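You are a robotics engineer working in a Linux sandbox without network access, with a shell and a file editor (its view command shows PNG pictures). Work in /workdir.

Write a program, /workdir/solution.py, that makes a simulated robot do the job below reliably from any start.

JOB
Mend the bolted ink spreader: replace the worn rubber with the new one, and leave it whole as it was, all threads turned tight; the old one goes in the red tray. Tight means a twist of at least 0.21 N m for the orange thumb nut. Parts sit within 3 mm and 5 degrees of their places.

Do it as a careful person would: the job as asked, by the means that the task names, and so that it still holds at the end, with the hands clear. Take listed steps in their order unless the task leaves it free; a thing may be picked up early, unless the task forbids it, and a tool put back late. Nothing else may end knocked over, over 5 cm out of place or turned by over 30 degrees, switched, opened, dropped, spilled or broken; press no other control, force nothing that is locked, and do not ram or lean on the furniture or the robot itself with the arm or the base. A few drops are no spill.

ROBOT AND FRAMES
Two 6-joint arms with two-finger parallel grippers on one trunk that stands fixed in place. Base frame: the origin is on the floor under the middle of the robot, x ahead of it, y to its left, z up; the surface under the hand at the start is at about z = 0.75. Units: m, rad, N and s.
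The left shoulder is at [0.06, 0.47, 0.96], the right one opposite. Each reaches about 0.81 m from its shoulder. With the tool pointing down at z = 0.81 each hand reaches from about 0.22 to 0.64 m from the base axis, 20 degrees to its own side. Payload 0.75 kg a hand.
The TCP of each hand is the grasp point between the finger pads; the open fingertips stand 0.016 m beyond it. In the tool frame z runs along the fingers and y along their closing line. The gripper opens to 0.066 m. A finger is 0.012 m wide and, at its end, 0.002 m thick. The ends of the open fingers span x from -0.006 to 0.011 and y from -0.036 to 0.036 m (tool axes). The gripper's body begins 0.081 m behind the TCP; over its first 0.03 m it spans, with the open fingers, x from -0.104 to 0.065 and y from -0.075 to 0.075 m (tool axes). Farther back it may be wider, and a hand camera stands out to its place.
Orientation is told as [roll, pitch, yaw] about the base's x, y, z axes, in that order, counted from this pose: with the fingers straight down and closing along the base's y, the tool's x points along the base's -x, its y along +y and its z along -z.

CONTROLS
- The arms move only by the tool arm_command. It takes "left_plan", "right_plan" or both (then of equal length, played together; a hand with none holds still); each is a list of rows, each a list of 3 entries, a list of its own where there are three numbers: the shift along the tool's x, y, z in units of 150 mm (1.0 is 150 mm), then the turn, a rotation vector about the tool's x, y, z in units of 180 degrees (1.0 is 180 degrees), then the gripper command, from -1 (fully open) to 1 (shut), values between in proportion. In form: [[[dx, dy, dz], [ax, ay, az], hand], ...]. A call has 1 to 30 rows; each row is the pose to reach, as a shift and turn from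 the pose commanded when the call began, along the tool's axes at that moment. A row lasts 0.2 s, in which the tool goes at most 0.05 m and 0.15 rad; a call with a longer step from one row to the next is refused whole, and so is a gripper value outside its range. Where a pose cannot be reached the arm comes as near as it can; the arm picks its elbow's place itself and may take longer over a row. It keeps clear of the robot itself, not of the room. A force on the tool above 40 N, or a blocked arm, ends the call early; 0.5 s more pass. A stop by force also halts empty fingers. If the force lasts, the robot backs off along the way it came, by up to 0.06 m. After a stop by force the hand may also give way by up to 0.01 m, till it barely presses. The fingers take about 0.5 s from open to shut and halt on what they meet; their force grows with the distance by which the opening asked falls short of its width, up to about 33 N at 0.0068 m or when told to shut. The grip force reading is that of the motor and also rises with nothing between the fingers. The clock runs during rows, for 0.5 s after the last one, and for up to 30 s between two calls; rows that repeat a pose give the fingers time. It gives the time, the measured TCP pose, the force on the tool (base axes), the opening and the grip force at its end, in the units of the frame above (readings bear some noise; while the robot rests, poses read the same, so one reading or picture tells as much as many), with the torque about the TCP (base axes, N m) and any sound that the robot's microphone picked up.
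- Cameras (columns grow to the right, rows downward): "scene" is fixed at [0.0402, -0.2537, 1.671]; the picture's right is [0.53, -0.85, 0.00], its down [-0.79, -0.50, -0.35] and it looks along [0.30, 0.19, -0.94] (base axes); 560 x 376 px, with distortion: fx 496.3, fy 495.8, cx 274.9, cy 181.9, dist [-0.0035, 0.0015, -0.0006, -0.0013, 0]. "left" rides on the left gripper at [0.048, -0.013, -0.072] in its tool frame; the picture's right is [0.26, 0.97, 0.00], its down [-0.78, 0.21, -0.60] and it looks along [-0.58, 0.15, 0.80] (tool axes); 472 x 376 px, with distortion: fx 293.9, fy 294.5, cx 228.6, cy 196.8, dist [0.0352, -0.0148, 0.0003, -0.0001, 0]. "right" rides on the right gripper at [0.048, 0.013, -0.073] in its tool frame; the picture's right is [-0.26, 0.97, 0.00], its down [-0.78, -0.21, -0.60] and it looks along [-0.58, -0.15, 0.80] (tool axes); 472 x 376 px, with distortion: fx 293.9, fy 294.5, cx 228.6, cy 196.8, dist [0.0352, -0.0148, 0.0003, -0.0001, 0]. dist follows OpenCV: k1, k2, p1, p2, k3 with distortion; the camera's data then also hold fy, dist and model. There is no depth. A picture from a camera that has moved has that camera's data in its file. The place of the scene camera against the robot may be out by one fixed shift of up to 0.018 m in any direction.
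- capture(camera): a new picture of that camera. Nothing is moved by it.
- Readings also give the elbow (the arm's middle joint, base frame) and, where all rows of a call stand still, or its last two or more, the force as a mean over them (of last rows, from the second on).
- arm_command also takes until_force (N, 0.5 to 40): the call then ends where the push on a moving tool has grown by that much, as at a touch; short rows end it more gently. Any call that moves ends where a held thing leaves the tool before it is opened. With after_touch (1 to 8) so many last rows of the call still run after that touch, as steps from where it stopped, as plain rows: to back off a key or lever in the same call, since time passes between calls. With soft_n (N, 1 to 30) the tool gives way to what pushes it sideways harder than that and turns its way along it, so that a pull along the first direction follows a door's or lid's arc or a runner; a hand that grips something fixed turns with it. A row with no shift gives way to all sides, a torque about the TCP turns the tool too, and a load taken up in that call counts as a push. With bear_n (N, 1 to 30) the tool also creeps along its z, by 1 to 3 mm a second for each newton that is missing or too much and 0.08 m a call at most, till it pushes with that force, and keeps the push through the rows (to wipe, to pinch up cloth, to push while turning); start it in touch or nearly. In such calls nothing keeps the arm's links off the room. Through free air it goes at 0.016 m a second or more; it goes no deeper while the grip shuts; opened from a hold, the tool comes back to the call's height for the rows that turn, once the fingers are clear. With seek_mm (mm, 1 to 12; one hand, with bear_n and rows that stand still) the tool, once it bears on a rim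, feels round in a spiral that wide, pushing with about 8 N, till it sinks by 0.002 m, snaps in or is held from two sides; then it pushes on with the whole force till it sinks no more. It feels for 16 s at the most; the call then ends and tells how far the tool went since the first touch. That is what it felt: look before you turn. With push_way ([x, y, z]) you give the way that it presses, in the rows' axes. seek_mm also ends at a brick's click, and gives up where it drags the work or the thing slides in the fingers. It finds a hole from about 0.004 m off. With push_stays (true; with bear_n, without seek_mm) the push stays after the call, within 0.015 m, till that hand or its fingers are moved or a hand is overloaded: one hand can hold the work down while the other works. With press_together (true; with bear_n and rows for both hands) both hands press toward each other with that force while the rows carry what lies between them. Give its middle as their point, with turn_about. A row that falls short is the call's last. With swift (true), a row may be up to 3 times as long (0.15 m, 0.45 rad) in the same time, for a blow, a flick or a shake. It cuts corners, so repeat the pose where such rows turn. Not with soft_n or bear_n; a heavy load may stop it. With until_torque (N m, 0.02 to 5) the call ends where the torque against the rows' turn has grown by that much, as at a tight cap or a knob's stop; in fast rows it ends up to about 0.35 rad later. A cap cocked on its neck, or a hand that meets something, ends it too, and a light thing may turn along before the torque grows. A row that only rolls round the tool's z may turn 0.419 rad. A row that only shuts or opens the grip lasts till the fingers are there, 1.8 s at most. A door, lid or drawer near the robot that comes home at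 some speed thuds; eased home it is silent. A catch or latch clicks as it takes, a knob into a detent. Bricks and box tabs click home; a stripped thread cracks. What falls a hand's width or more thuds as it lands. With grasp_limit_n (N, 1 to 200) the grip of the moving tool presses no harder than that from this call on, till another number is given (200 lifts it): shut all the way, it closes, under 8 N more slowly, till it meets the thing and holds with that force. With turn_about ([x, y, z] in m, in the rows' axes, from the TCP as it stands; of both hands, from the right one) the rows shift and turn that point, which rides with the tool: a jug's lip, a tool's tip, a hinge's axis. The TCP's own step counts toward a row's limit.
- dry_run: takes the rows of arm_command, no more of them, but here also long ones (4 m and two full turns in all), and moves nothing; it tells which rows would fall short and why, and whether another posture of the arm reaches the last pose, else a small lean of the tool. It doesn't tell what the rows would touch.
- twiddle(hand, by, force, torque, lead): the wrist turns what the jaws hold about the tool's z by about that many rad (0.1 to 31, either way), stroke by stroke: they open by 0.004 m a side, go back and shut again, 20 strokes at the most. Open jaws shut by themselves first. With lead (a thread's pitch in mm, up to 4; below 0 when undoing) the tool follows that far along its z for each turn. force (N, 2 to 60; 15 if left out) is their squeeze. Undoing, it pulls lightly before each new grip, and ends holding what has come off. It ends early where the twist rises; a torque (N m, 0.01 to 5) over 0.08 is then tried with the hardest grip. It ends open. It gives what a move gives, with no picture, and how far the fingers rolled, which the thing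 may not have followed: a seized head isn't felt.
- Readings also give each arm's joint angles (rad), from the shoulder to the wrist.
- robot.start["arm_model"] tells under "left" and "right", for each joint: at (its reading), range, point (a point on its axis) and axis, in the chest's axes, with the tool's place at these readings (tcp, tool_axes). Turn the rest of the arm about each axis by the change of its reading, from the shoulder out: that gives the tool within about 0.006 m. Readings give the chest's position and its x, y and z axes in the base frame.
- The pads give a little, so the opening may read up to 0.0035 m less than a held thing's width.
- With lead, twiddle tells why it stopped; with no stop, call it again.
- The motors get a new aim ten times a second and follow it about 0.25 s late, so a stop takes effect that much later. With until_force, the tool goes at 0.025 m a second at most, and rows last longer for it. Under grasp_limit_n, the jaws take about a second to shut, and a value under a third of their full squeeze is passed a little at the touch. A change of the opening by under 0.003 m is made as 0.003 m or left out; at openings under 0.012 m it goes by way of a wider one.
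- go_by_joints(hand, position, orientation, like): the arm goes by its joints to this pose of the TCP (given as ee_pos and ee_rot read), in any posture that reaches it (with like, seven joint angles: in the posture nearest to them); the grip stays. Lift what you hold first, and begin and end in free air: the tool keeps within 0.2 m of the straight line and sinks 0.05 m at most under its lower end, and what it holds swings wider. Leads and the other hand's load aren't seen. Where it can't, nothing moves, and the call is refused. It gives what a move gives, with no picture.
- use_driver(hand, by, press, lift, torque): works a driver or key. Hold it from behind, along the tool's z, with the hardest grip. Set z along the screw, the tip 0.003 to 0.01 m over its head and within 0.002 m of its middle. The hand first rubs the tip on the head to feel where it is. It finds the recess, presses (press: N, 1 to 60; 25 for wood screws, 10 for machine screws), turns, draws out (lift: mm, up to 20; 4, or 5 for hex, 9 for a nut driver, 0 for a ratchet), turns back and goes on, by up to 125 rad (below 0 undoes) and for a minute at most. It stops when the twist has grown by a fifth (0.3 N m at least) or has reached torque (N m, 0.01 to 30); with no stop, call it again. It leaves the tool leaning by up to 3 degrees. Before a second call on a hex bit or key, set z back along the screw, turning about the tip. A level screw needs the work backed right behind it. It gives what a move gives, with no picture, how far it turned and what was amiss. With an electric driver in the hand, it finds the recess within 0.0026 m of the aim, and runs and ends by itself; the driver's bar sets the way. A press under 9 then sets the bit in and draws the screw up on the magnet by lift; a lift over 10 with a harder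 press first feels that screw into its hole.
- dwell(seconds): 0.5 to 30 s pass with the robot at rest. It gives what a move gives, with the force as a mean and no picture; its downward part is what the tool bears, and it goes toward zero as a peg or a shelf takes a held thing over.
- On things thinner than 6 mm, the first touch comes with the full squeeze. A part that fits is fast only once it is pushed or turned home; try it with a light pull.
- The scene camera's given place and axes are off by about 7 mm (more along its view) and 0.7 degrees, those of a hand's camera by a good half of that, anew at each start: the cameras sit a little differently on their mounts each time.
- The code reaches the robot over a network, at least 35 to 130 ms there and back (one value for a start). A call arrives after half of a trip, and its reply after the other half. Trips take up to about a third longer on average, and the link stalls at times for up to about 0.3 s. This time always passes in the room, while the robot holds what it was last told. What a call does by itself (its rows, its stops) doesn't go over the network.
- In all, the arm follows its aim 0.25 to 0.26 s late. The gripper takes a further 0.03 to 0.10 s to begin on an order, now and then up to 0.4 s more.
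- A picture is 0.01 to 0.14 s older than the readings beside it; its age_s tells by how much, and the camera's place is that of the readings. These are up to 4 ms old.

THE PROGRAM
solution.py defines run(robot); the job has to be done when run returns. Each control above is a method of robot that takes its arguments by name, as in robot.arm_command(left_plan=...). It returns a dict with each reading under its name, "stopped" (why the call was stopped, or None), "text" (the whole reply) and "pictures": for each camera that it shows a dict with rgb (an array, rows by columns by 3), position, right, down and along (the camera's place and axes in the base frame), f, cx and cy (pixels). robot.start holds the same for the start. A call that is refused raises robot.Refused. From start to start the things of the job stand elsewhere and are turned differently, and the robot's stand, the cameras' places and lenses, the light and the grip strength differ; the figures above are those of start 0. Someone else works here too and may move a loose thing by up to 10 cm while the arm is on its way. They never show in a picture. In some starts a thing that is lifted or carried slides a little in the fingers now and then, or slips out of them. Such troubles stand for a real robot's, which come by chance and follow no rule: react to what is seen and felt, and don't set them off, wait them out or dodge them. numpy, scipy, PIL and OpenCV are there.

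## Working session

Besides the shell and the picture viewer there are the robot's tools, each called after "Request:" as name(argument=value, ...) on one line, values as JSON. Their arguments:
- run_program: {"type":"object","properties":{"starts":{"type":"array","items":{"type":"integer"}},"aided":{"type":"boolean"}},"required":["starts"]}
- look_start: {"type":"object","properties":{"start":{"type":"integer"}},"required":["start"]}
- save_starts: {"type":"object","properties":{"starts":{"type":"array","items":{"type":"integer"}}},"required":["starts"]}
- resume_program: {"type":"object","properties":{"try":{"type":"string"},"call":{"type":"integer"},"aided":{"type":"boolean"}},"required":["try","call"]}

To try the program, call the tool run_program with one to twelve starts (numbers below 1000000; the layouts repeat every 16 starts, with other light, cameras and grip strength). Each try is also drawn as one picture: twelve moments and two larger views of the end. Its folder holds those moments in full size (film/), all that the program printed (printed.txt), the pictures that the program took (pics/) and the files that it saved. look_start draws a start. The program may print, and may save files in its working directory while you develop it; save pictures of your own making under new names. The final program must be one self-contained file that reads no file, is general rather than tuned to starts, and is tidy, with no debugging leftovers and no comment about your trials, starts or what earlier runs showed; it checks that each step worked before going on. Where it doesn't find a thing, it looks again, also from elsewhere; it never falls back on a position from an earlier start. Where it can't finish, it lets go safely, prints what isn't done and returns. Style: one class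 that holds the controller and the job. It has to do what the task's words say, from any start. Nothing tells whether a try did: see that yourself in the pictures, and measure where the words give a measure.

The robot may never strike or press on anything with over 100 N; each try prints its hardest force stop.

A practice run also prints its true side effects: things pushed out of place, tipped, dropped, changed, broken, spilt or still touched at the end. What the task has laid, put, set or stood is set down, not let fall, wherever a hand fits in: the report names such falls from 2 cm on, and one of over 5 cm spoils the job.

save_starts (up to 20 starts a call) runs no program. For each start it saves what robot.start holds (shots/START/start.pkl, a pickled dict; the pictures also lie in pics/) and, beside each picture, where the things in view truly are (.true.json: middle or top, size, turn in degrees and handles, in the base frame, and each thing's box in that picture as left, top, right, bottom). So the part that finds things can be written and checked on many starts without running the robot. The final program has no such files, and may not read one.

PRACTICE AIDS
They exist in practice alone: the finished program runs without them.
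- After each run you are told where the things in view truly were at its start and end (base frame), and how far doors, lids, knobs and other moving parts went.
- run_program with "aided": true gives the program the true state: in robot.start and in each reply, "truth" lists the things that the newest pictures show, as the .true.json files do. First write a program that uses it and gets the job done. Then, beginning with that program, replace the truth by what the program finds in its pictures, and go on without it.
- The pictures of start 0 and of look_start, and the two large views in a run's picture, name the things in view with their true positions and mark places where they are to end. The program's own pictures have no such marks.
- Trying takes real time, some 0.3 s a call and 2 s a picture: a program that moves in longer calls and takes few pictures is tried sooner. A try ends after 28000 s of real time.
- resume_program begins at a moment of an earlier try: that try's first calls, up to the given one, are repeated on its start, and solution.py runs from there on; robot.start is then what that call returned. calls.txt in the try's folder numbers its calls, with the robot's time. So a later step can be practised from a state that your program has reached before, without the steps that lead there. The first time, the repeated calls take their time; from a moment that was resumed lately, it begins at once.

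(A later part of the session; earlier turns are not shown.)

View /workdir/v/h0.png

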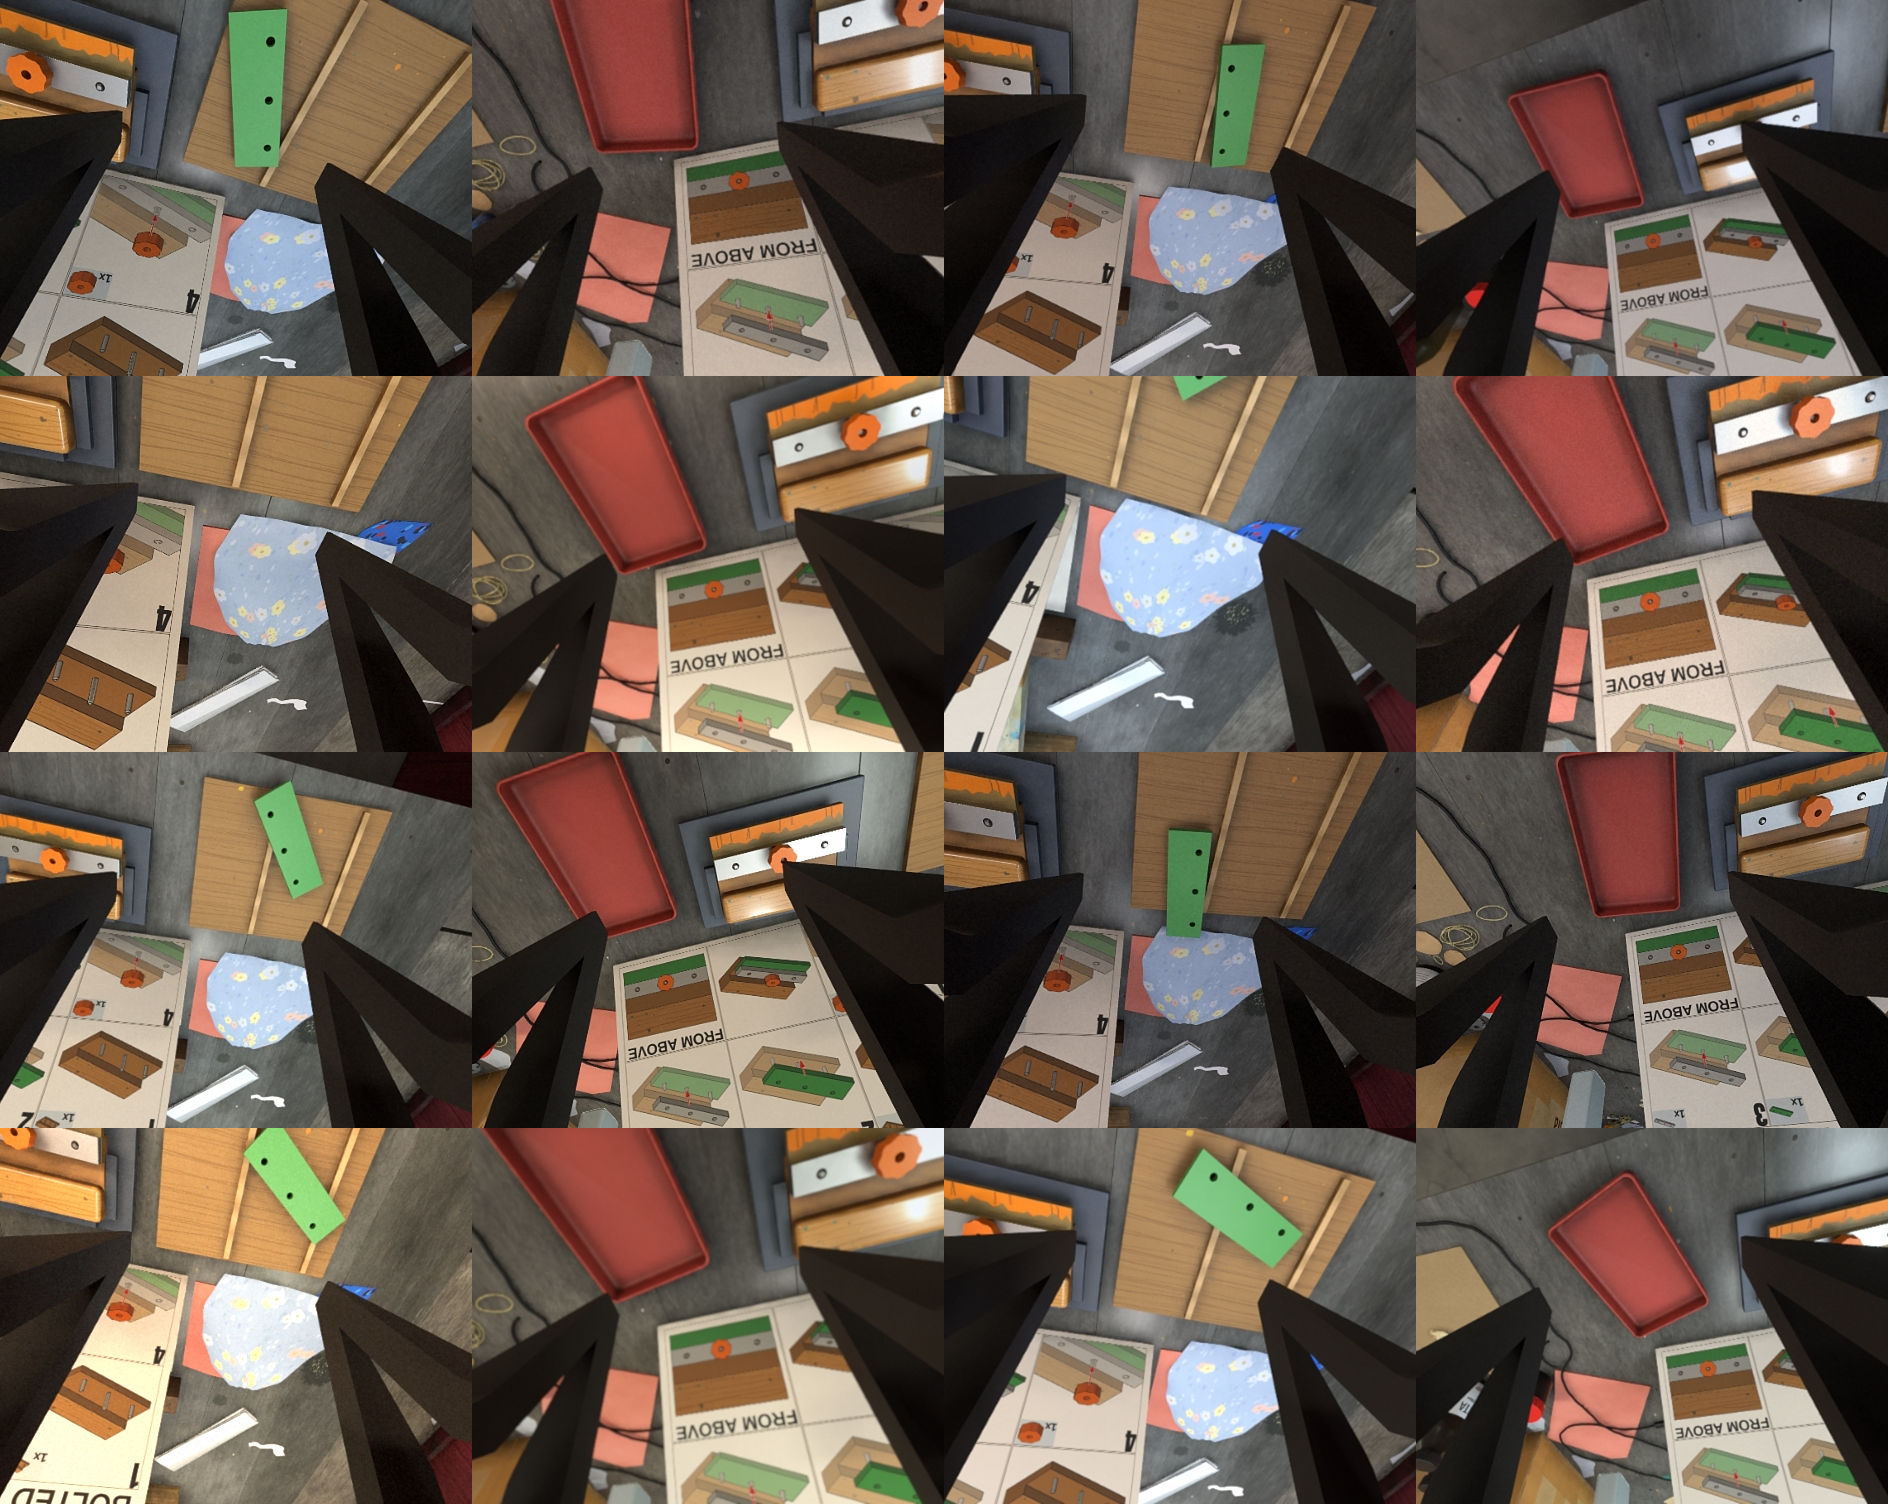

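```bash
mkdir -p /workdir/dev && cd /workdir && cat > dev/base.py <<'EOF'
import pickle, time
import numpy as np, cv2
from scipy.spatial.transform import Rotation as Rot
np.set_printoptions(precision=4, suppress=True, linewidth=160)
DOWN = np.diag([-1., 1., -1.])
def rv(v): return Rot.from_rotvec(np.array(v,float)).as_matrix()
def vr(R): return Rot.from_matrix(R).as_rotvec()
def rpy(a): return Rot.from_euler('xyz', a).as_matrix() @ DOWN
def pose(R, p):
    T = np.eye(4); T[:3,:3] = R; T[:3,3] = p; return T
class X:
    def __init__(s, robot):
        s.r = robot; s.last = robot.start; s.log = []; s.g = {'left':-1.,'right':-1.}
    def T(s, h): return pose(rpy(s.last[h+'_ee_rot']), s.last[h+'_ee_pos'])
    def note(s, name, res, **k):
        s.last = {**s.last, **res}
        s.log.append((name, {a:b for a,b in res.items()}, k))
        return res
    def show(s, h, tag=''):
        L = s.last
        print(tag, 't=%.1f'%L['clock'], 'p',L[h+'_ee_pos'], 'r',L[h+'_ee_rot'], 'F',L[h+'_contact_force'], 'M',L[h+'_torque'], 'w',L[h+'_grip_width'], L[h+'_grip_force'], L['stopped'])
    def step(s, h, dp, dr=(0,0,0), lin=0.04, ang=0.13, hold=0, **kw):
        dp = np.array(dp,float); dr=np.array(dr,float)
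        n = max(1, int(np.ceil(max(np.linalg.norm(dp)/lin, np.linalg.norm(dr)/ang))))
        if n+hold > 30:
            s.step(h, dp/2, dr/2, lin, ang, 0, **kw)
            return s.step(h, rv(dr/2).T@dp/2, dr/2, lin, ang, hold, **kw)
        rows = [[list(dp*min(i,n)/n/0.15), list(dr*min(i,n)/n/np.pi), s.g[h]] for i in range(1,n+1+hold)]
        return s.note('move', s.r.arm_command(**{h+'_plan': rows}, **kw), dp=dp, dr=dr)
    def goto(s, h, T, n=1, **kw):
        for i in range(n):
            D = np.linalg.inv(s.T(h)) @ T
            res = s.step(h, D[:3,3], vr(D[:3,:3]), **kw)
        return res
    def grip(s, h, w, hold=4, **kw):
        s.g[h] = float(np.clip(1-2*w/0.066,-1,1))
        return s.step(h, (0,0,0), hold=hold, **kw)
    def cap(s, c, tag=''):
        return s.note('cap', s.r.capture(camera=c), cam=c, tag=tag)
    def save(s): pickle.dump(s.log, open('log.pkl','wb'))
    def true(s, name):
        for t in s.r.start['truth']:
            if t['name']==name and 'centre' in t: return t
EOF
cat > dev/e1.py <<'EOF'
def run(robot):
    x = X(robot); h='right'
    print(type(robot.start['truth']))
    S = np.array([0.405,-0.11,0.80])
    views = [((0.02,0,0.10),(0,0,0)),((0.02,0,0.05),(0,0,0)),((0.0,0,0.03),(0,0,0)),((0.02,0,0.06),(0,0,0.8)),((0.0,0.02,0.06),(0,0,1.57)),((0.0,0.0,0.03),(0,0,1.57)),((0.0,0.0,0.06),(0,0,0)),((0.0,-0.02,0.06),(0,0,-1.57)),((0.0,0.0,0.03),(0,0,-1.57)),((0.02,0,0.10),(0,0,0))]
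    for d,a in views:
        t=time.time()
        T = pose(rpy(a), S+d)
        res = x.goto(h,T); x.show(h,'goto'); print(list(res['pictures']), time.time()-t)
        x.goto(h,T); x.show(h,'   again')
        res = x.cap(h)
    print(res.keys()); print(res['text'])
    print(robot.dry_run(right_plan=[[[0,2.0,0],[0,0,0],-1]])['text'])
    x.save()
EOF
cat dev/base.py dev/e1.py > solution.py
```

```text
(no output)
```

Request:
run_program(starts=[0], aided=true)

```text
start 0: the program ran to its end; ended at 27 s after 31 calls; force stops 0; side effects: none; picture: runs/002_start0/film.png
truly, at the start (base frame, m): new rubber middle [0.386, 0.071, 0.768], turned 19.0 degrees; clamp bar middle [0.405, -0.11, 0.789], turned -90.0 degrees; orange thumb nut middle [0.405, -0.11, 0.802], turned -90.0 degrees; worn rubber middle [0.394, -0.11, 0.779], turned -90.0 degrees; red tray top [0.395, -0.35, 0.754], turned -100.0 degrees; spares board middle [0.387, 0.143, 0.758], turned -95.0 degrees; red tray middle [0.395, -0.35, 0.764], turned -100.0 degrees; spreader handle middle [0.436, -0.11, 0.783], turned -90.0 degrees; spreader jig middle [0.425, -0.11, 0.762], turned -90.0 degrees; spreader leaflet middle [0.612, -0.134, 0.883], turned -90.0 degrees; rubber band middle [0.458, -0.531, 0.751], turned -90.0 degrees; cord offcut middle [0.511, -0.532, 0.752]; foam offcut middle [0.635, 0.144, 0.752], its own corners [[0.558, 0.225, 0.752], [0.545, 0.082, 0.752], [0.709, 0.087, 0.752], [0.726, 0.184, 0.752]], 100% lying open; jar lid middle [0.564, -0.576, 0.813], turned -90.0 degrees; flowered cloth middle [0.643, 0.211, 0.753], its own corners [[0.535, 0.325, 0.753], [0.525, 0.122, 0.751], [0.739, 0.18, 0.756], [0.715, 0.272, 0.752]], 100% lying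 open; pigment jar middle [0.564, -0.576, 0.784], turned -90.0 degrees
truly, at the end (base frame, m): new rubber middle [0.386, 0.071, 0.768], turned 19.0 degrees; clamp bar middle [0.405, -0.11, 0.789], turned -90.0 degrees; orange thumb nut middle [0.405, -0.11, 0.802], turned -90.0 degrees; worn rubber middle [0.394, -0.11, 0.779], turned -90.0 degrees; spreader handle middle [0.436, -0.11, 0.783], turned -90.0 degrees; spreader jig middle [0.425, -0.11, 0.762], turned -90.0 degrees; spreader leaflet middle [0.612, -0.134, 0.883], turned -90.0 degrees; spares board middle [0.387, 0.143, 0.758], turned -95.0 degrees; red tray middle [0.395, -0.35, 0.764], turned -100.0 degrees; foam offcut middle [0.635, 0.144, 0.752], its own corners [[0.558, 0.225, 0.752], [0.545, 0.082, 0.752], [0.709, 0.087, 0.752], [0.726, 0.184, 0.752]], 100% lying open; flowered cloth middle [0.643, 0.211, 0.753], its own corners [[0.535, 0.325, 0.753], [0.525, 0.122, 0.751], [0.739, 0.18, 0.756], [0.715, 0.272, 0.752]], 100% lying open; plastic sleeve middle [0.853, -0.098, 0.83], its own corners [[0.83, 0.027, 0.83], [0.831, -0.223, 0.83], [0.875, -0.223, 0.83], [0.874, 0.027, 0.83]], 100% lying open; lead connector middle [0.738, -0.389, 0.755], turned 95.0 degrees; rubber band middle [0.458, -0.531, 0.751], turned -90.0 degrees
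 0.8492] r [0.0, -0.002, -0.002] F [0.7, 0.7, 1.1] M [-0.06, 0.07, 0.02] w 0.0659 0.1 None
goto t=5.0 p [0.4043, -0.1145, 0.8186] r [-0.015, 0.015, 0.002] F [3.4, 4.6, -1.2] M [-0.11, 0.04, -0.03] w 0.0659 0.0 None
[] 1.2455170154571533
   again t=5.8 p [0.4038, -0.1112, 0.8265] r [-0.005, 0.005, 0.0] F [2.8, 2.8, -2.0] M [0.05, -0.04, 0.02] w 0.0659 0.0 None
goto t=7.8 p [0.4221, -0.1102, 0.8599] r [0.0, 0.005, 0.796] F [-1.2, -1.1, -2.0] M [0.1, -0.11, 0.01] w 0.0659 0.1 None
[] 2.5984346866607666
   again t=8.5 p [0.4251, -0.1096, 0.8628] r [0.0, -0.004, 0.806] F [-1.6, -1.9, -1.7] M [0.07, -0.07, 0.01] w 0.0659 0.0 None
goto t=10.3 p [0.4077, -0.0907, 0.8636] r [-0.005, -0.007, 1.56] F [1.0, 0.6, 0.4] M [-0.12, 0.08, -0.01] w 0.0659 0.0 None
[] 2.336467981338501
   again t=11.1 p [0.4055, -0.0896, 0.8635] r [-0.005, -0.003, 1.575] F [-3.4, -2.7, -0.1] M [0.07, -0.03, -0.01] w 0.0659 0.0 None
goto t=11.9 p [0.4056, -0.1067, 0.8317] r [-0.005, -0.003, 1.573] F [2.4, 2.1, -0.1] M [-0.02, 0.04, 0.01] w 0.0659 0.1 None
[] 1.1339941024780273
   again t=12.8 p [0.4041, -0.1105, 0.8267] r [0.002, -0.002, 1.572] F [1.8, 1.4, -0.1] M [0.01, -0.06, 0.03] w 0.0659 0.1 None
goto t=16.2 p [0.4029, -0.1129, 0.8505] r [-0.015, 0.019, 0.002] F [0.7, -0.1, -2.4] M [0.11, -0.03, 0.03] w 0.0659 0.2 None
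[] 4.249756097793579
   again t=16.9 p [0.4053, -0.1119, 0.8601] r [-0.006, 0.002, -0.007] F [1.7, 2.8, -1.7] M [-0.07, 0.08, 0.0] w 0.0659 0.0 None
goto t=20.1 p [0.4058, -0.1264, 0.8622] r [0.007, 0.009, -1.566] F [5.2, 4.7, -0.4] M [-0.06, 0.09, 0.02] w 0.0659 0.0 None
[] 3.755112409591675
   again t=21.0 p [0.4049, -0.1284, 0.8606] r [0.005, 0.004, -1.571] F [3.4, 4.4, -1.7] M [0.05, -0.04, 0.0] w 0.0659 0.1 None
goto t=21.8 p [0.4045, -0.1138, 0.8383] r [0.007, 0.007, -1.567] F [-4.5, -3.3, 0.4] M [-0.09, 0.05, 0.05] w 0.0659 0.1 None
[] 1.128190517425537
   again t=22.6 p [0.4065, -0.1092, 0.8303] r [0.0, 0.0, -1.576] F [-3.4, -3.7, 1.0] M [0.09, -0.01, 0.02] w 0.0659 0.0 None
goto t=25.8 p [0.4208, -0.1089, 0.8852] r [-0.019, 0.02, 0.0] F [-0.6, -1.3, -3.2] M [0.1, -0.04, -0.03] w 0.0659 0.1 None
[] 4.035214900970459
   again t=26.6 p [0.4263, -0.1109, 0.9009] r [-0.002, 0.001, -0.002] F [-0.6, -0.4, -2.6] M [0.07, -0.11, 0.02] w 0.0659 0.0 None
dict_keys(['stopped', 'text', 'taken', 'truth', 'pictures'])
taken
right hand would fall short: row 1 (row 1: the arm would meet the other arm; short by 0.214 m and 0.0 rad; no clear posture reaches the last pose from here)
```

```bash
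cd /workdir; ls runs/002_start0 runs/002_start0/pics | head -50; head -12 runs/002_start0/printed.txt; head -8 runs/002_start0/calls.txt; python3 -c "
import cv2,glob,numpy as np
f=sorted(glob.glob('runs/002_start0/pics/*right.png'))[-10:]
print(f)
ims=[cv2.imread(x) for x in f[:9]]
cv2.imwrite('v/a.png',np.vstack([np.hstack(ims[i:i+3]) for i in (0,3,6)]))
"
```

```text
runs/002_start0:
calls.txt
film
film.png
log.pkl
pics
printed.txt
solution.py

runs/002_start0/pics:
000_left.json
000_left.png
000_right.json
000_right.png
000_scene.json
000_scene.png
003_right.json
003_right.png
006_right.json
006_right.png
010_right.json
010_right.png
013_right.json
013_right.png
017_right.json
017_right.png
020_right.json
020_right.png
024_right.json
024_right.png
027_right.json
027_right.png
031_right.json
031_right.png
034_right.json
034_right.png
<class 'list'>
goto t=1.6 p [0.4212, -0.1114, 0.9015] r [-0.005, 0.004, 0.002] F [-4.0, -4.2, -0.7] M [-0.08, 0.12, 0.01] w 0.0659 0.0 None
[] 2.403346300125122
   again t=2.3 p [0.427, -0.1075, 0.8992] r [0.0, -0.003, 0.0] F [-4.6, -3.5, -1.2] M [0.11, 0.0, -0.01] w 0.0659 0.0 None
goto t=3.3 p [0.4277, -0.1079, 0.8553] r [0.007, -0.01, -0.002] F [1.4, 0.4, 1.9] M [-0.03, 0.09, -0.01] w 0.0659 0.1 None
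[] 1.2312510013580322
   again t=4.1 p [0.4259, -0.1099, 0.8492] r [0.0, -0.002, -0.002] F [0.7, 0.7, 1.1] M [-0.06, 0.07, 0.02] w 0.0659 0.1 None
goto t=5.0 p [0.4043, -0.1145, 0.8186] r [-0.015, 0.015, 0.002] F [3.4, 4.6, -1.2] M [-0.11, 0.04, -0.03] w 0.0659 0.0 None
[] 1.2455170154571533
   again t=5.8 p [0.4038, -0.1112, 0.8265] r [-0.005, 0.005, 0.0] F [2.8, 2.8, -2.0] M [0.05, -0.04, 0.02] w 0.0659 0.0 None
goto t=7.8 p [0.4221, -0.1102, 0.8599] r [0.0, 0.005, 0.796] F [-1.2, -1.1, -2.0] M [0.1, -0.11, 0.01] w 0.0659 0.1 None
[] 2.5984346866607666
1 1.6 s arm_command
2 2.3 s arm_command
3 2.4 s capture
4 3.3 s arm_command
5 4.1 s arm_command
6 4.1 s capture
7 5.0 s arm_command
8 5.8 s arm_command
['runs/002_start0/pics/003_right.png', 'runs/002_start0/pics/006_right.png', 'runs/002_start0/pics/010_right.png', 'runs/002_start0/pics/013_right.png', 'runs/002_start0/pics/017_right.png', 'runs/002_start0/pics/020_right.png', 'runs/002_start0/pics/024_right.png', 'runs/002_start0/pics/027_right.png', 'runs/002_start0/pics/031_right.png', 'runs/002_start0/pics/034_right.png']
```

View /workdir/v/a.png

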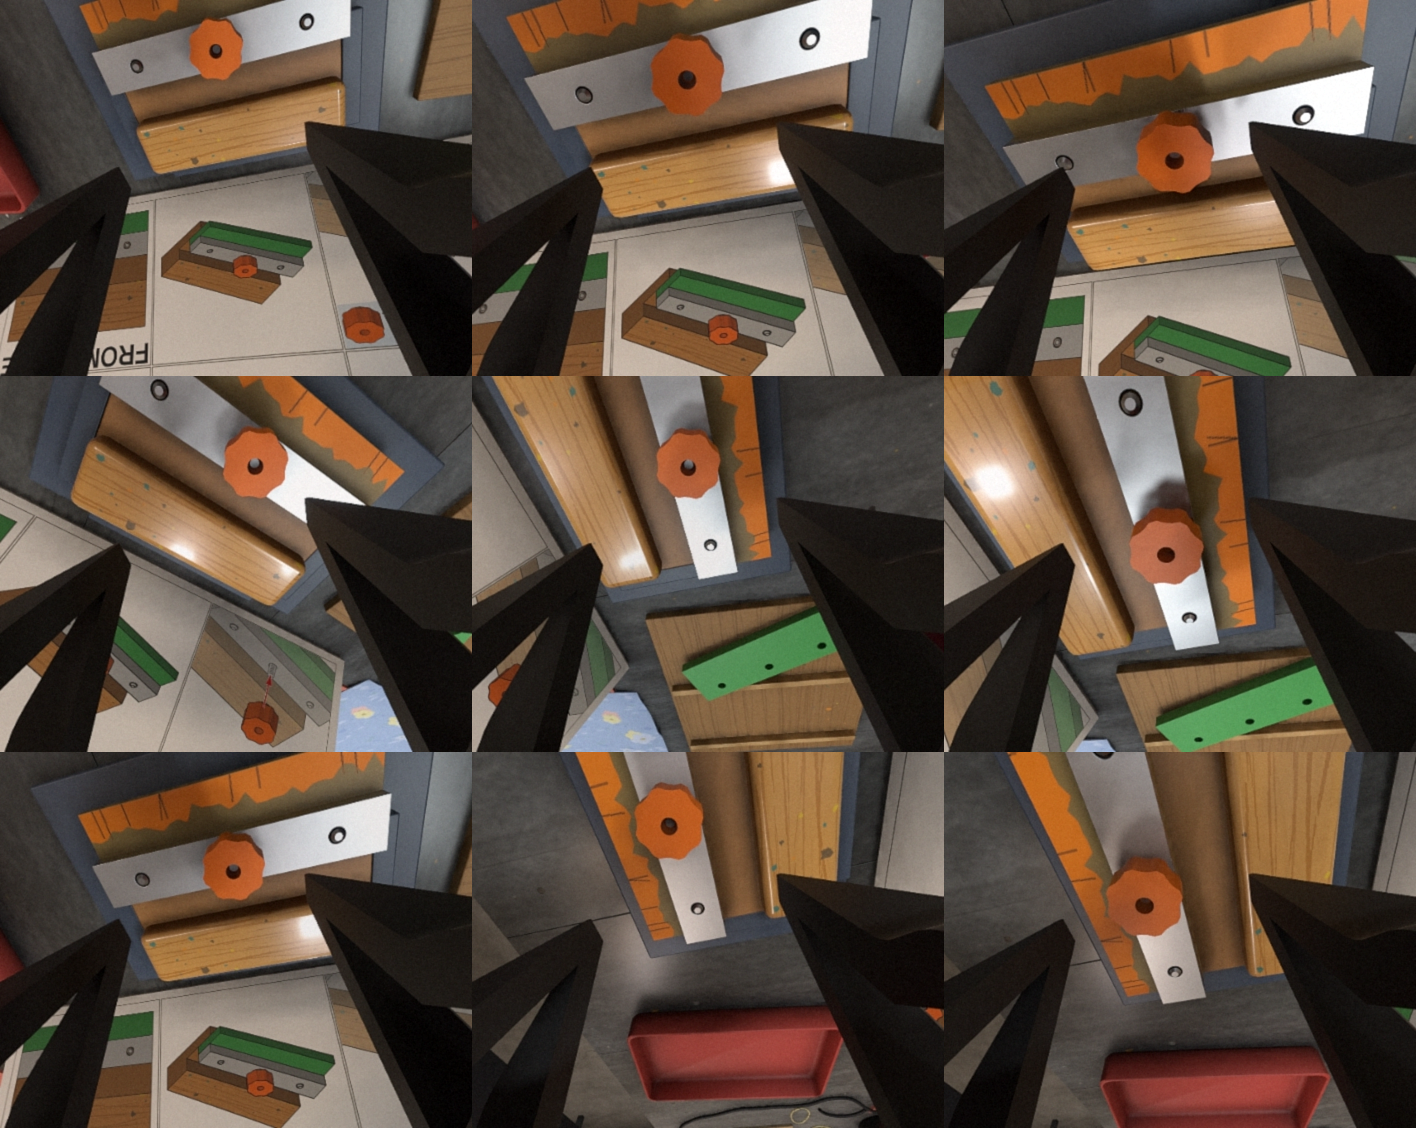

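```bash
cd /workdir && cat > dev/tools.py <<'EOF'
import pickle, glob, sys
import numpy as np, cv2
sys.path.insert(0,'/workdir/dev')
from base import *
def caps(run):
    log = pickle.load(open(glob.glob(f'/workdir/runs/{run}*/log.pkl')[0],'rb'))
    out=[]; last={}
    for name,res,k in log:
        last={**last,**res}
        if name=='cap':
            p=dict(res['pictures'][k['cam']]); p['rgb']=np.array(p['rgb']); p['cam']=k['cam']; p['tag']=k.get('tag'); p['last']={a:b for a,b in last.items() if a!='pictures'}
            p['T']=pose(np.array([p['right'],p['down'],p['along']]).T,p['position'])
            p['T'][:3,:3]=Rot.from_matrix(p['T'][:3,:3]).as_matrix()
            out.append(p)
    return out
def proj(p,T,P):
    P=np.atleast_2d(P); q=(P-T[:3,3])@T[:3,:3]
    x,y=q[:,0]/q[:,2],q[:,1]/q[:,2]; k1,k2,p1,p2,_=p['dist']; r=x*x+y*y; s=1+k1*r+k2*r*r
    return np.c_[p['f']*(x*s+2*p1*x*y+p2*(r+2*x*x))+p['cx'],p['fy']*(y*s+p1*(r+2*y*y)+2*p2*x*y)+p['cy']]
def boxe(x0,x1,y0,y1,z0,z1):
    c=np.array([[x,y,z] for x in(x0,x1) for y in(y0,y1) for z in(z0,z1)])
    return [(c[i],c[j]) for i in range(8) for j in range(i+1,8) if bin(i^j).count('1')==1]
def draw(p,T,edges,s=3,col=(0,255,255),im=None):
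    if im is None: im=cv2.resize(p['rgb'][...,::-1],None,fx=s,fy=s,interpolation=cv2.INTER_CUBIC)
    for a,b in edges:
        u=proj(p,T,np.linspace(a,b,12)); u=((u+.5)*s-.5)*16
        cv2.polylines(im,[np.clip(u,-1e6,1e6).astype(np.int32)],False,col,1,cv2.LINE_AA,4)
    return im
def grid(p,s=3,gamma=1.0):
    im=cv2.resize(p['rgb'][...,::-1],None,fx=s,fy=s,interpolation=cv2.INTER_CUBIC)
    return (255*(im/255.)**gamma).astype(np.uint8)
EOF
python3 -c "
import sys; sys.path.insert(0,'dev')
from tools import *
C=caps('002')
S=np.array([.405,-.11,.75])
E=[(a/1000+S,b/1000+S) for bx in [(-12,12,-70,70,34,44),(-34,12,-70,70,25,34),(-50,90,-100,100,0,8)] for a,b in boxe(*bx)]
p=C[6]; p2=dict(p); p2['rgb']=(255*(p['rgb']/255.)**.6).astype(np.uint8)
cv2.imwrite('v/a.png',draw(p2,p['T'],E))
"
```

```text
(no output)
```

View /workdir/v/a.png

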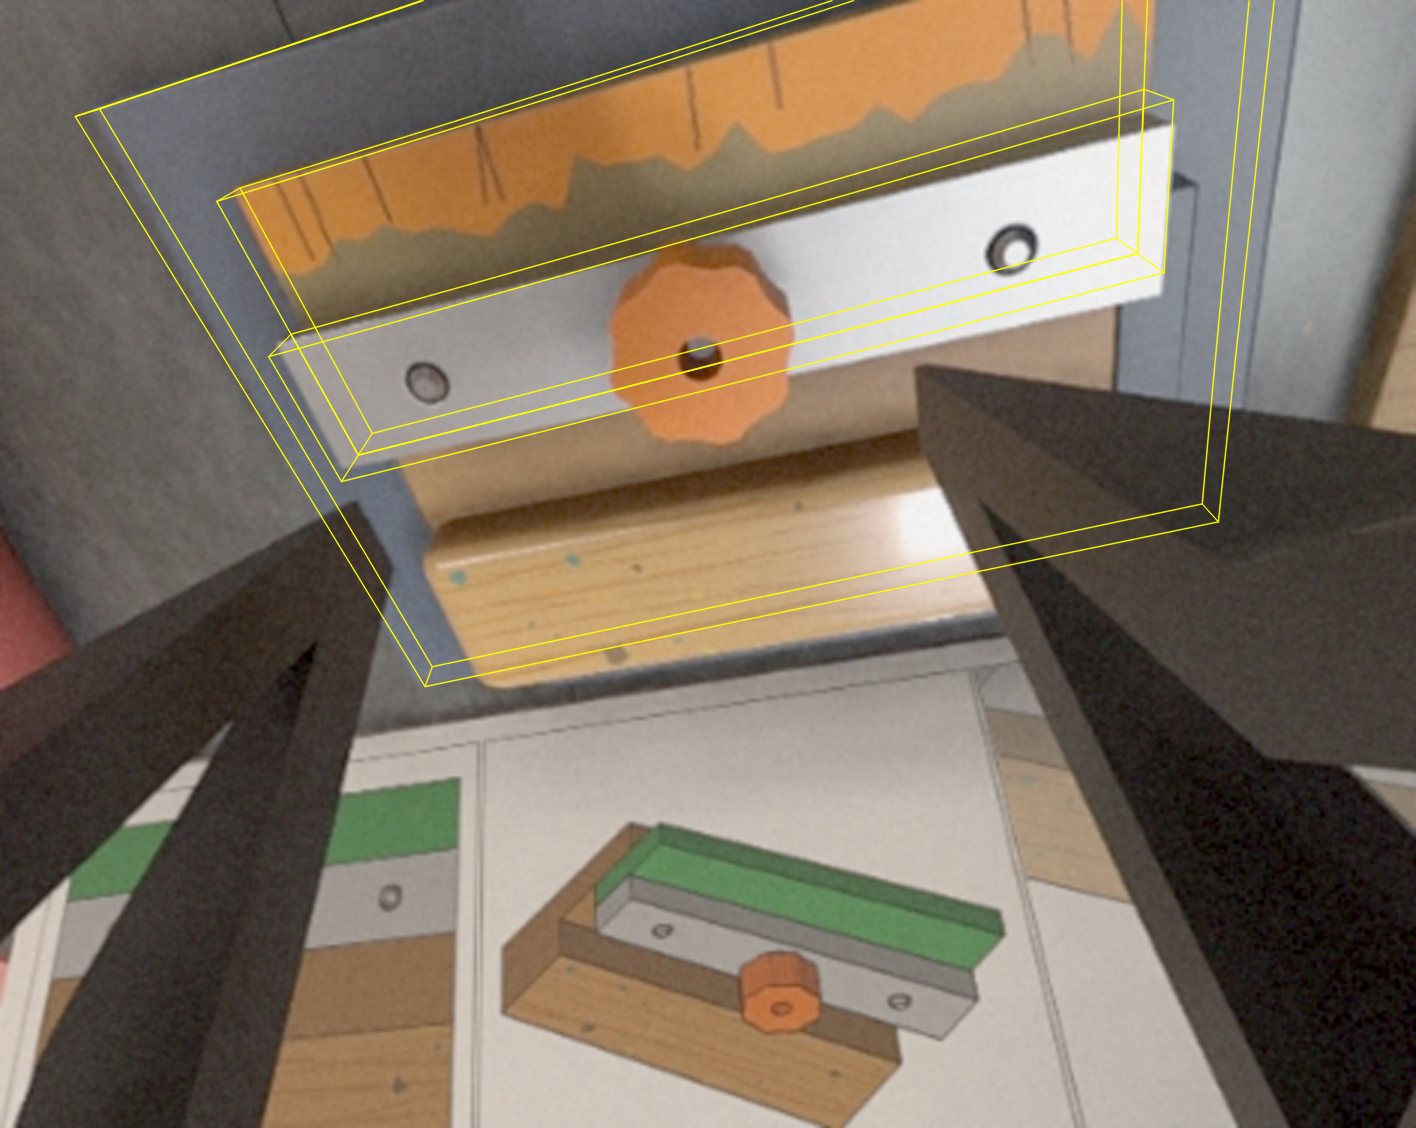

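```bash
cd /workdir && cat > dev/fit0.py <<'EOF'
from tools import *
from scipy.optimize import least_squares
class Pic:
    def __init__(s,p):
        s.p=p; rgb=p['rgb'].astype(np.float32)
        f=cv2.GaussianBlur(np.log(rgb+25),(0,0),0.8)
        s.gx=cv2.Sobel(f,cv2.CV_32F,1,0,scale=1/8); s.gy=cv2.Sobel(f,cv2.CV_32F,0,1,scale=1/8)
        dark=(cv2.GaussianBlur(rgb,(0,0),1.5).max(2)<0).astype(np.uint8)
        m=np.zeros(rgb.shape[:2],np.uint8)
        cv2.fillPoly(m,[np.array([[0,225],[122,160],[138,188],[95,376],[0,376]]),np.array([[298,115],[472,135],[472,376],[420,376],[298,150]])],1)
        s.mask=m if p['cam']=='right' else m[:,::-1]
def seg(a,b,step=3.):
    a=np.array(a,float);b=np.array(b,float);L=np.linalg.norm(b-a);n=max(2,int(round(L/step)))
    t=(np.arange(n)+.5)/n
    return np.c_[a+t[:,None]*(b-a),np.tile((b-a)/L,(n,1))]
def rect(x0,x1,y0,y1,z):
    return np.vstack([seg((x0,y0,z),(x1,y0,z),2),seg((x0,y1,z),(x1,y1,z),2),seg((x0,y0,z),(x0,y1,z)),seg((x1,y0,z),(x1,y1,z))])
def circ(x,y,z,r,n=16):
    a=np.arange(n)*2*np.pi/n
    return np.c_[x+r*np.cos(a),y+r*np.sin(a),np.full(n,z),-np.sin(a),np.cos(a),np.zeros(n)]
def hidden(P,c,boxes):
    d=c-P; h=np.zeros(len(P),bool)
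    for b in boxes:
        lo=np.array(b[0::2])+.3;hi=np.array(b[1::2])-.3
        t0=(lo-P)/d;t1=(hi-P)/d
        a=np.minimum(t0,t1).max(1);e=np.maximum(t0,t1).min(1)
        h|=(a<e)&(e>0)&(a<1)
    return h
def look(pic,T,M,boxes,reach):
    uv=proj(pic.p,T,M[:,:3]); t=proj(pic.p,T,M[:,:3]+.1*M[:,3:])-uv; t/=np.linalg.norm(t,axis=1)[:,None]; n=np.c_[-t[:,1],t[:,0]]
    ok=(uv[:,0]>3)&(uv[:,0]<468)&(uv[:,1]>3)&(uv[:,1]<372)&~hidden(M[:,:3],T[:3,3],boxes)
    ii=np.clip(uv.round().astype(int),0,[471,375]); ok&=pic.mask[ii[:,1],ii[:,0]]==0
    o=np.arange(-reach,reach+.01,.25); g=0
    for k in (-1.5,0,1.5):
        q=(uv[:,None]+o[None,:,None]*n[:,None]+k*t[:,None]).astype(np.float32)
        g=g+(cv2.remap(pic.gx,q[...,0],q[...,1],cv2.INTER_CUBIC)*n[:,0,None,None]+cv2.remap(pic.gy,q[...,0],q[...,1],cv2.INTER_CUBIC)*n[:,1,None,None])/3
    e=np.linalg.norm(g,axis=2)
    pk=np.zeros_like(e); pk[:,1:-1]=e[:,1:-1]*((e[:,1:-1]>e[:,2:])&(e[:,1:-1]>=e[:,:-2]))
    j=(pk*np.exp(-.5*(o/(reach*.6))**2)).argmax(1); s=pk[np.arange(len(j)),j]
    ok&=s>.02
    return ok,uv+o[j][:,None]*n,n,np.minimum(s/.08,1)
def upd(T,x): return T@pose(rv(x[:3]),x[3:])
def fit(pic,T,M,boxes,reaches=(12,8,5,3,2,2)):
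    for r in reaches:
        ok,q,n,w=look(pic,T,M,boxes,r)
        f=lambda x:np.r_[(((proj(pic.p,upd(T,x),M[ok,:3])-q[ok])*n[ok]).sum(1)*w[ok]),x[:3]*20,x[3:]*.1]
        R=least_squares(f,np.zeros(6),loss='cauchy',f_scale=r/5,x_scale=[.01]*3+[1]*3); T=upd(T,R.x)
    return T,np.median(abs(R.fun)),ok.sum()
def dots(p,T,M,boxes,s=2,gamma=.7):
    im=grid(p,s,gamma); v=~hidden(M[:,:3],T[:3,3],boxes)
    for u in proj(p,T,M[v,:3]): cv2.circle(im,tuple(np.clip(((u+.5)*s-.5)*16,-1e6,1e6).astype(int)),14,(0,255,0),-1,cv2.LINE_AA,4)
    return im
def local(p,S): 
    T=p['T'].copy(); T[:3,3]=(T[:3,3]-S)*1000; return T
EOF
cat > dev/t1.py <<'EOF'
from fit0 import *
C=caps('002'); S=np.array([.405,-.11,.75])
M=np.vstack([rect(-12,12,-70,70,44),seg((-34,-70,34),(-34,70,34)),seg((-34,-70,34),(-12,-70,34),2),seg((-34,70,34),(-12,70,34),2),circ(0,48,44,3.5),circ(0,-48,44,3.5),circ(0,0,60,3.2),seg((12,70,25),(36,70,25),2),seg((12,-70,25),(36,-70,25),2)])
B=[(-12,12,-70,70,34,44),(-34,12,-70,70,25,34),(-14,14,-14,14,44,60)]
ims=[]
for p in C:
    T0=local(p,S); T,r,n=fit(Pic(p),T0,M,B,(16,16,12,8,5,3,2,2))
    print(r,n,T[:3,3]-T0[:3,3],np.degrees(vr(T[:3,:3]@T0[:3,:3].T)))
    ims.append(dots(p,T,M,B))
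cv2.imwrite('/workdir/v/a.png',np.vstack([np.hstack([ims[2],ims[3]]),np.hstack([ims[5],ims[7]])]))
EOF
cd dev; python3 t1.py
```

```text
0.23502464603958953 160 [1.5036 2.9016 2.5548] [-1.5529  1.0592  1.5074]
0.2474904252351522 171 [1.0346 2.9686 2.6294] [-1.6718  0.9299  1.5695]
0.2286889957243798 169 [1.1152 2.9356 2.3139] [-1.6725  1.0462  1.6247]
0.03333012546896048 123 [-1.788   0.5698  3.4738] [-2.2368  0.872   1.4274]
0.035370728758725975 142 [-1.6947 -5.0329  2.9793] [-1.7914  0.1835  1.5508]
0.03362096405784727 171 [-2.3337 -5.0751  3.6198] [-1.8296  0.1459  1.5981]
0.2500770913741615 211 [0.7793 3.3594 1.6726] [-1.8251  0.8739  1.5378]
0.21220473945943977 118 [ 4.1841 17.2588  0.7693] [-5.4813 -0.8518  2.6924]
0.366541025990322 103 [-15.3425  18.4571  32.884 ] [ 1.3617 -7.4493 -2.599 ]
0.2122869966325621 161 [1.391  3.135  2.2323] [-1.5438  1.1283  1.5005]
```

View /workdir/v/a.png

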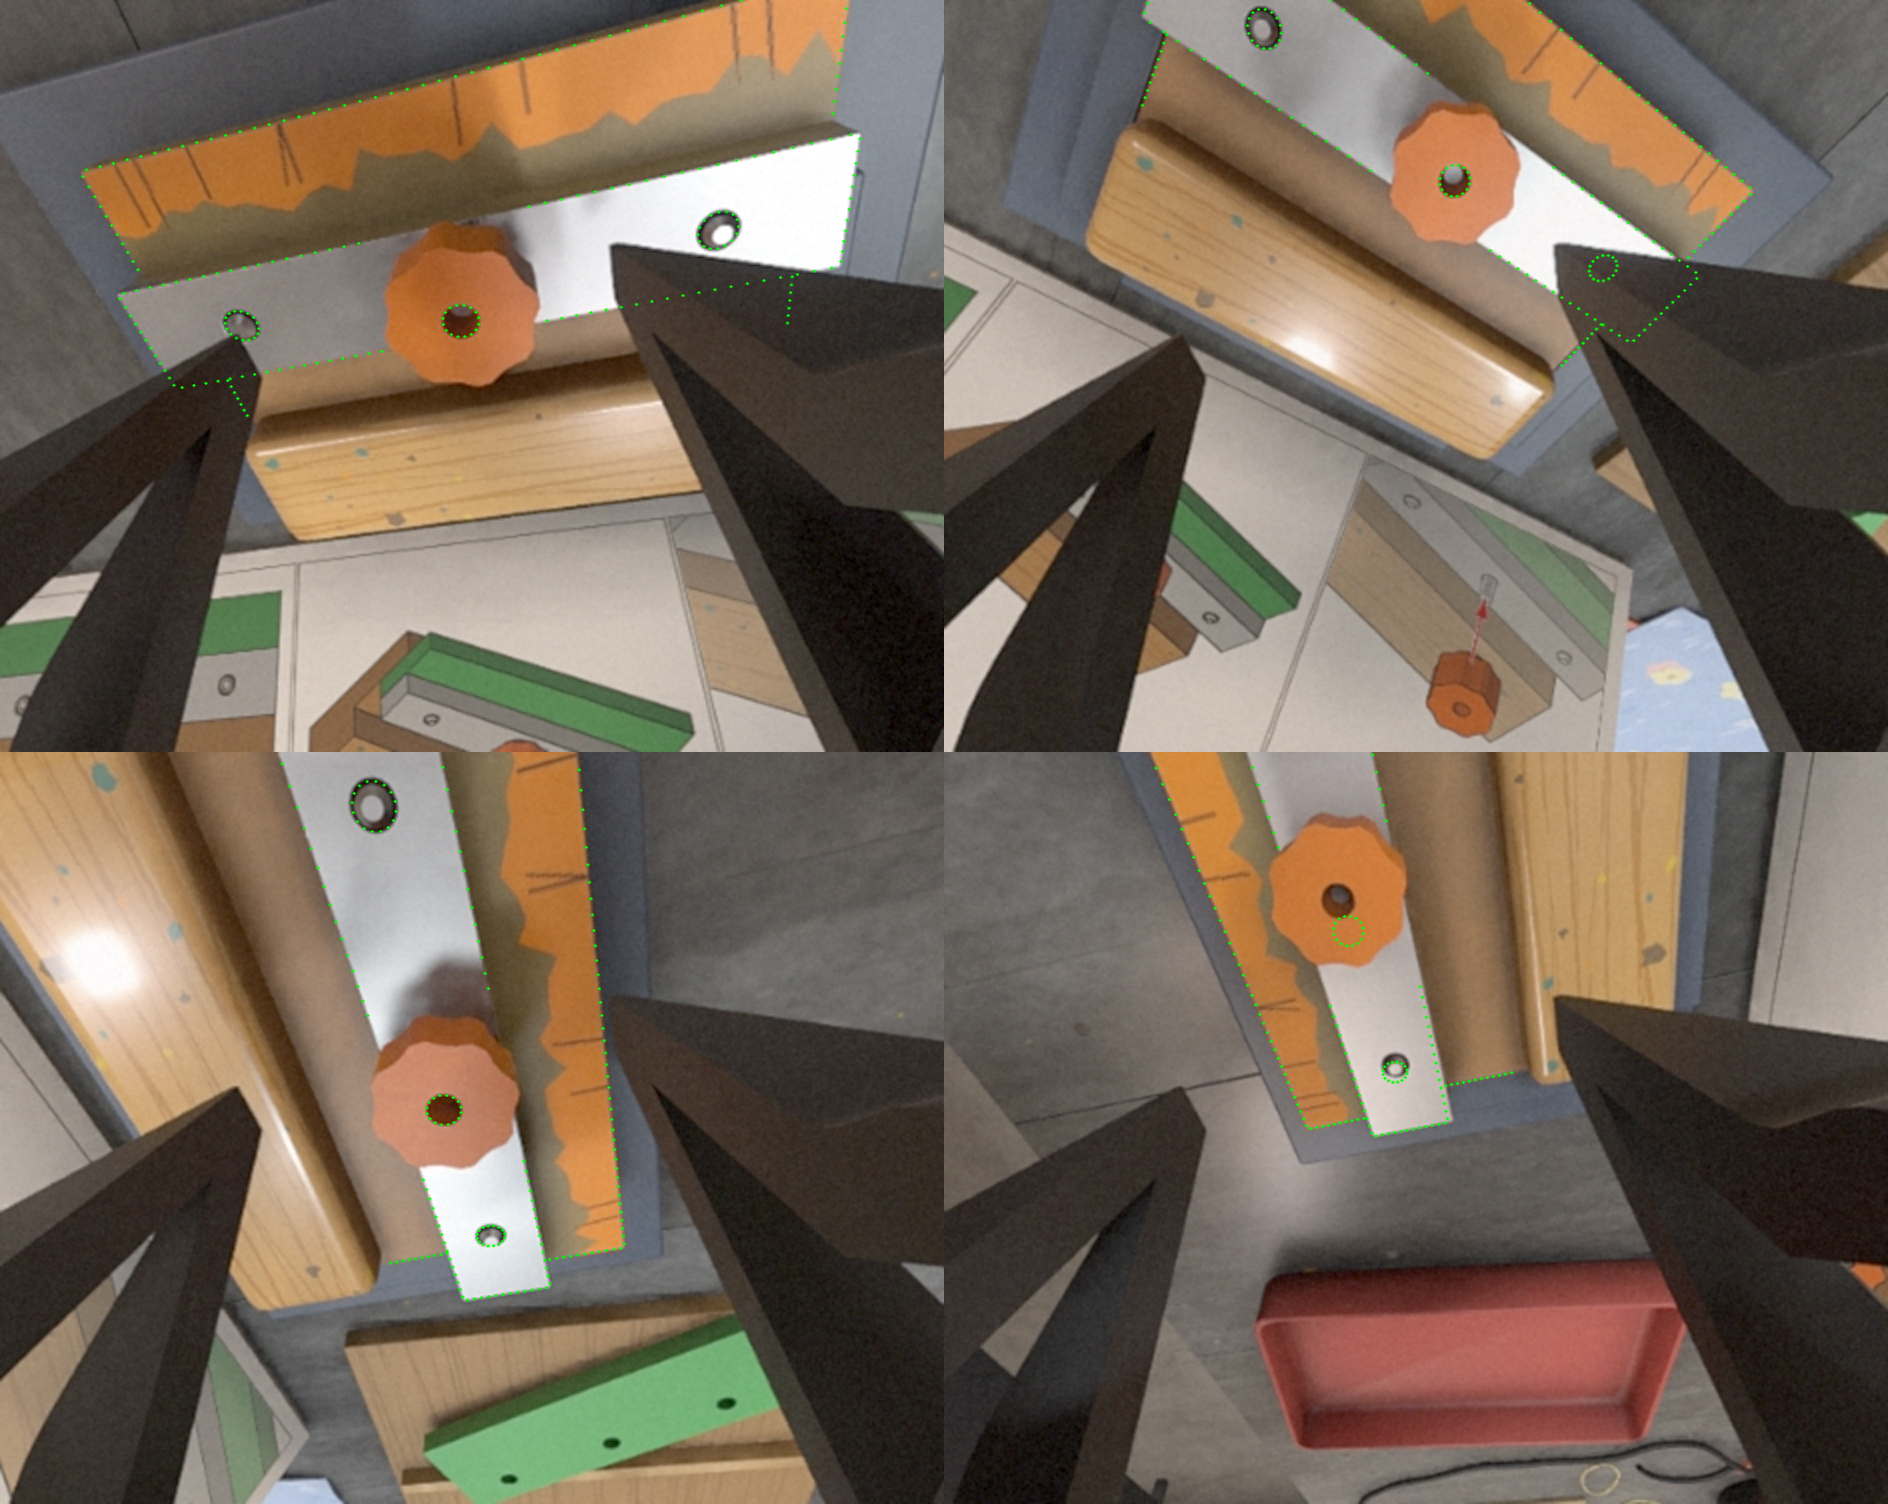

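```bash
cd /workdir && cat > dev/e2.py <<'EOF'
def run(robot):
    x = X(robot)
    S = np.array(x.true('clamp bar')['centre']); S[2]=0.8
    h = 'left' if S[1]>0 else 'right'; o = 'right' if h=='left' else 'left'; sg = 1 if h=='left' else -1
    x.goto(o, pose(rpy((0,0,0)), (0.33,-sg*0.33,1.0)))
    for yaw in (0,-0.8,-1.57,0,0.8,1.57):
        T = pose(rpy((0,0,yaw)), S+(0,0,0.06))
        x.goto(h,T,n=2); x.show(h,'yaw'); x.cap(h,'roll')
    x.goto(h,pose(rpy((0,0,0)), S+(0,0,0.06)),n=2)
    x.cap(h,'step')
    for ax in range(3):
        for d in (1,1,1,-1,-1,-1,-1):
            v=np.zeros(3); v[ax]=d*0.002
            x.step(h,v); x.show(h,'step %d %d'%(ax,d)); x.cap(h,'step')
    x.goto(h,pose(rpy((0,0,0)), S+(0.05,0,0.12)),n=1)
    for w in (0.066,0.05,0.035,0.02,0.008):
        x.grip(h,w); x.show(h,'w'); x.cap(h,'open')
    x.save()
EOF
cat dev/base.py dev/e2.py > solution.py
```

```text
(no output)
```

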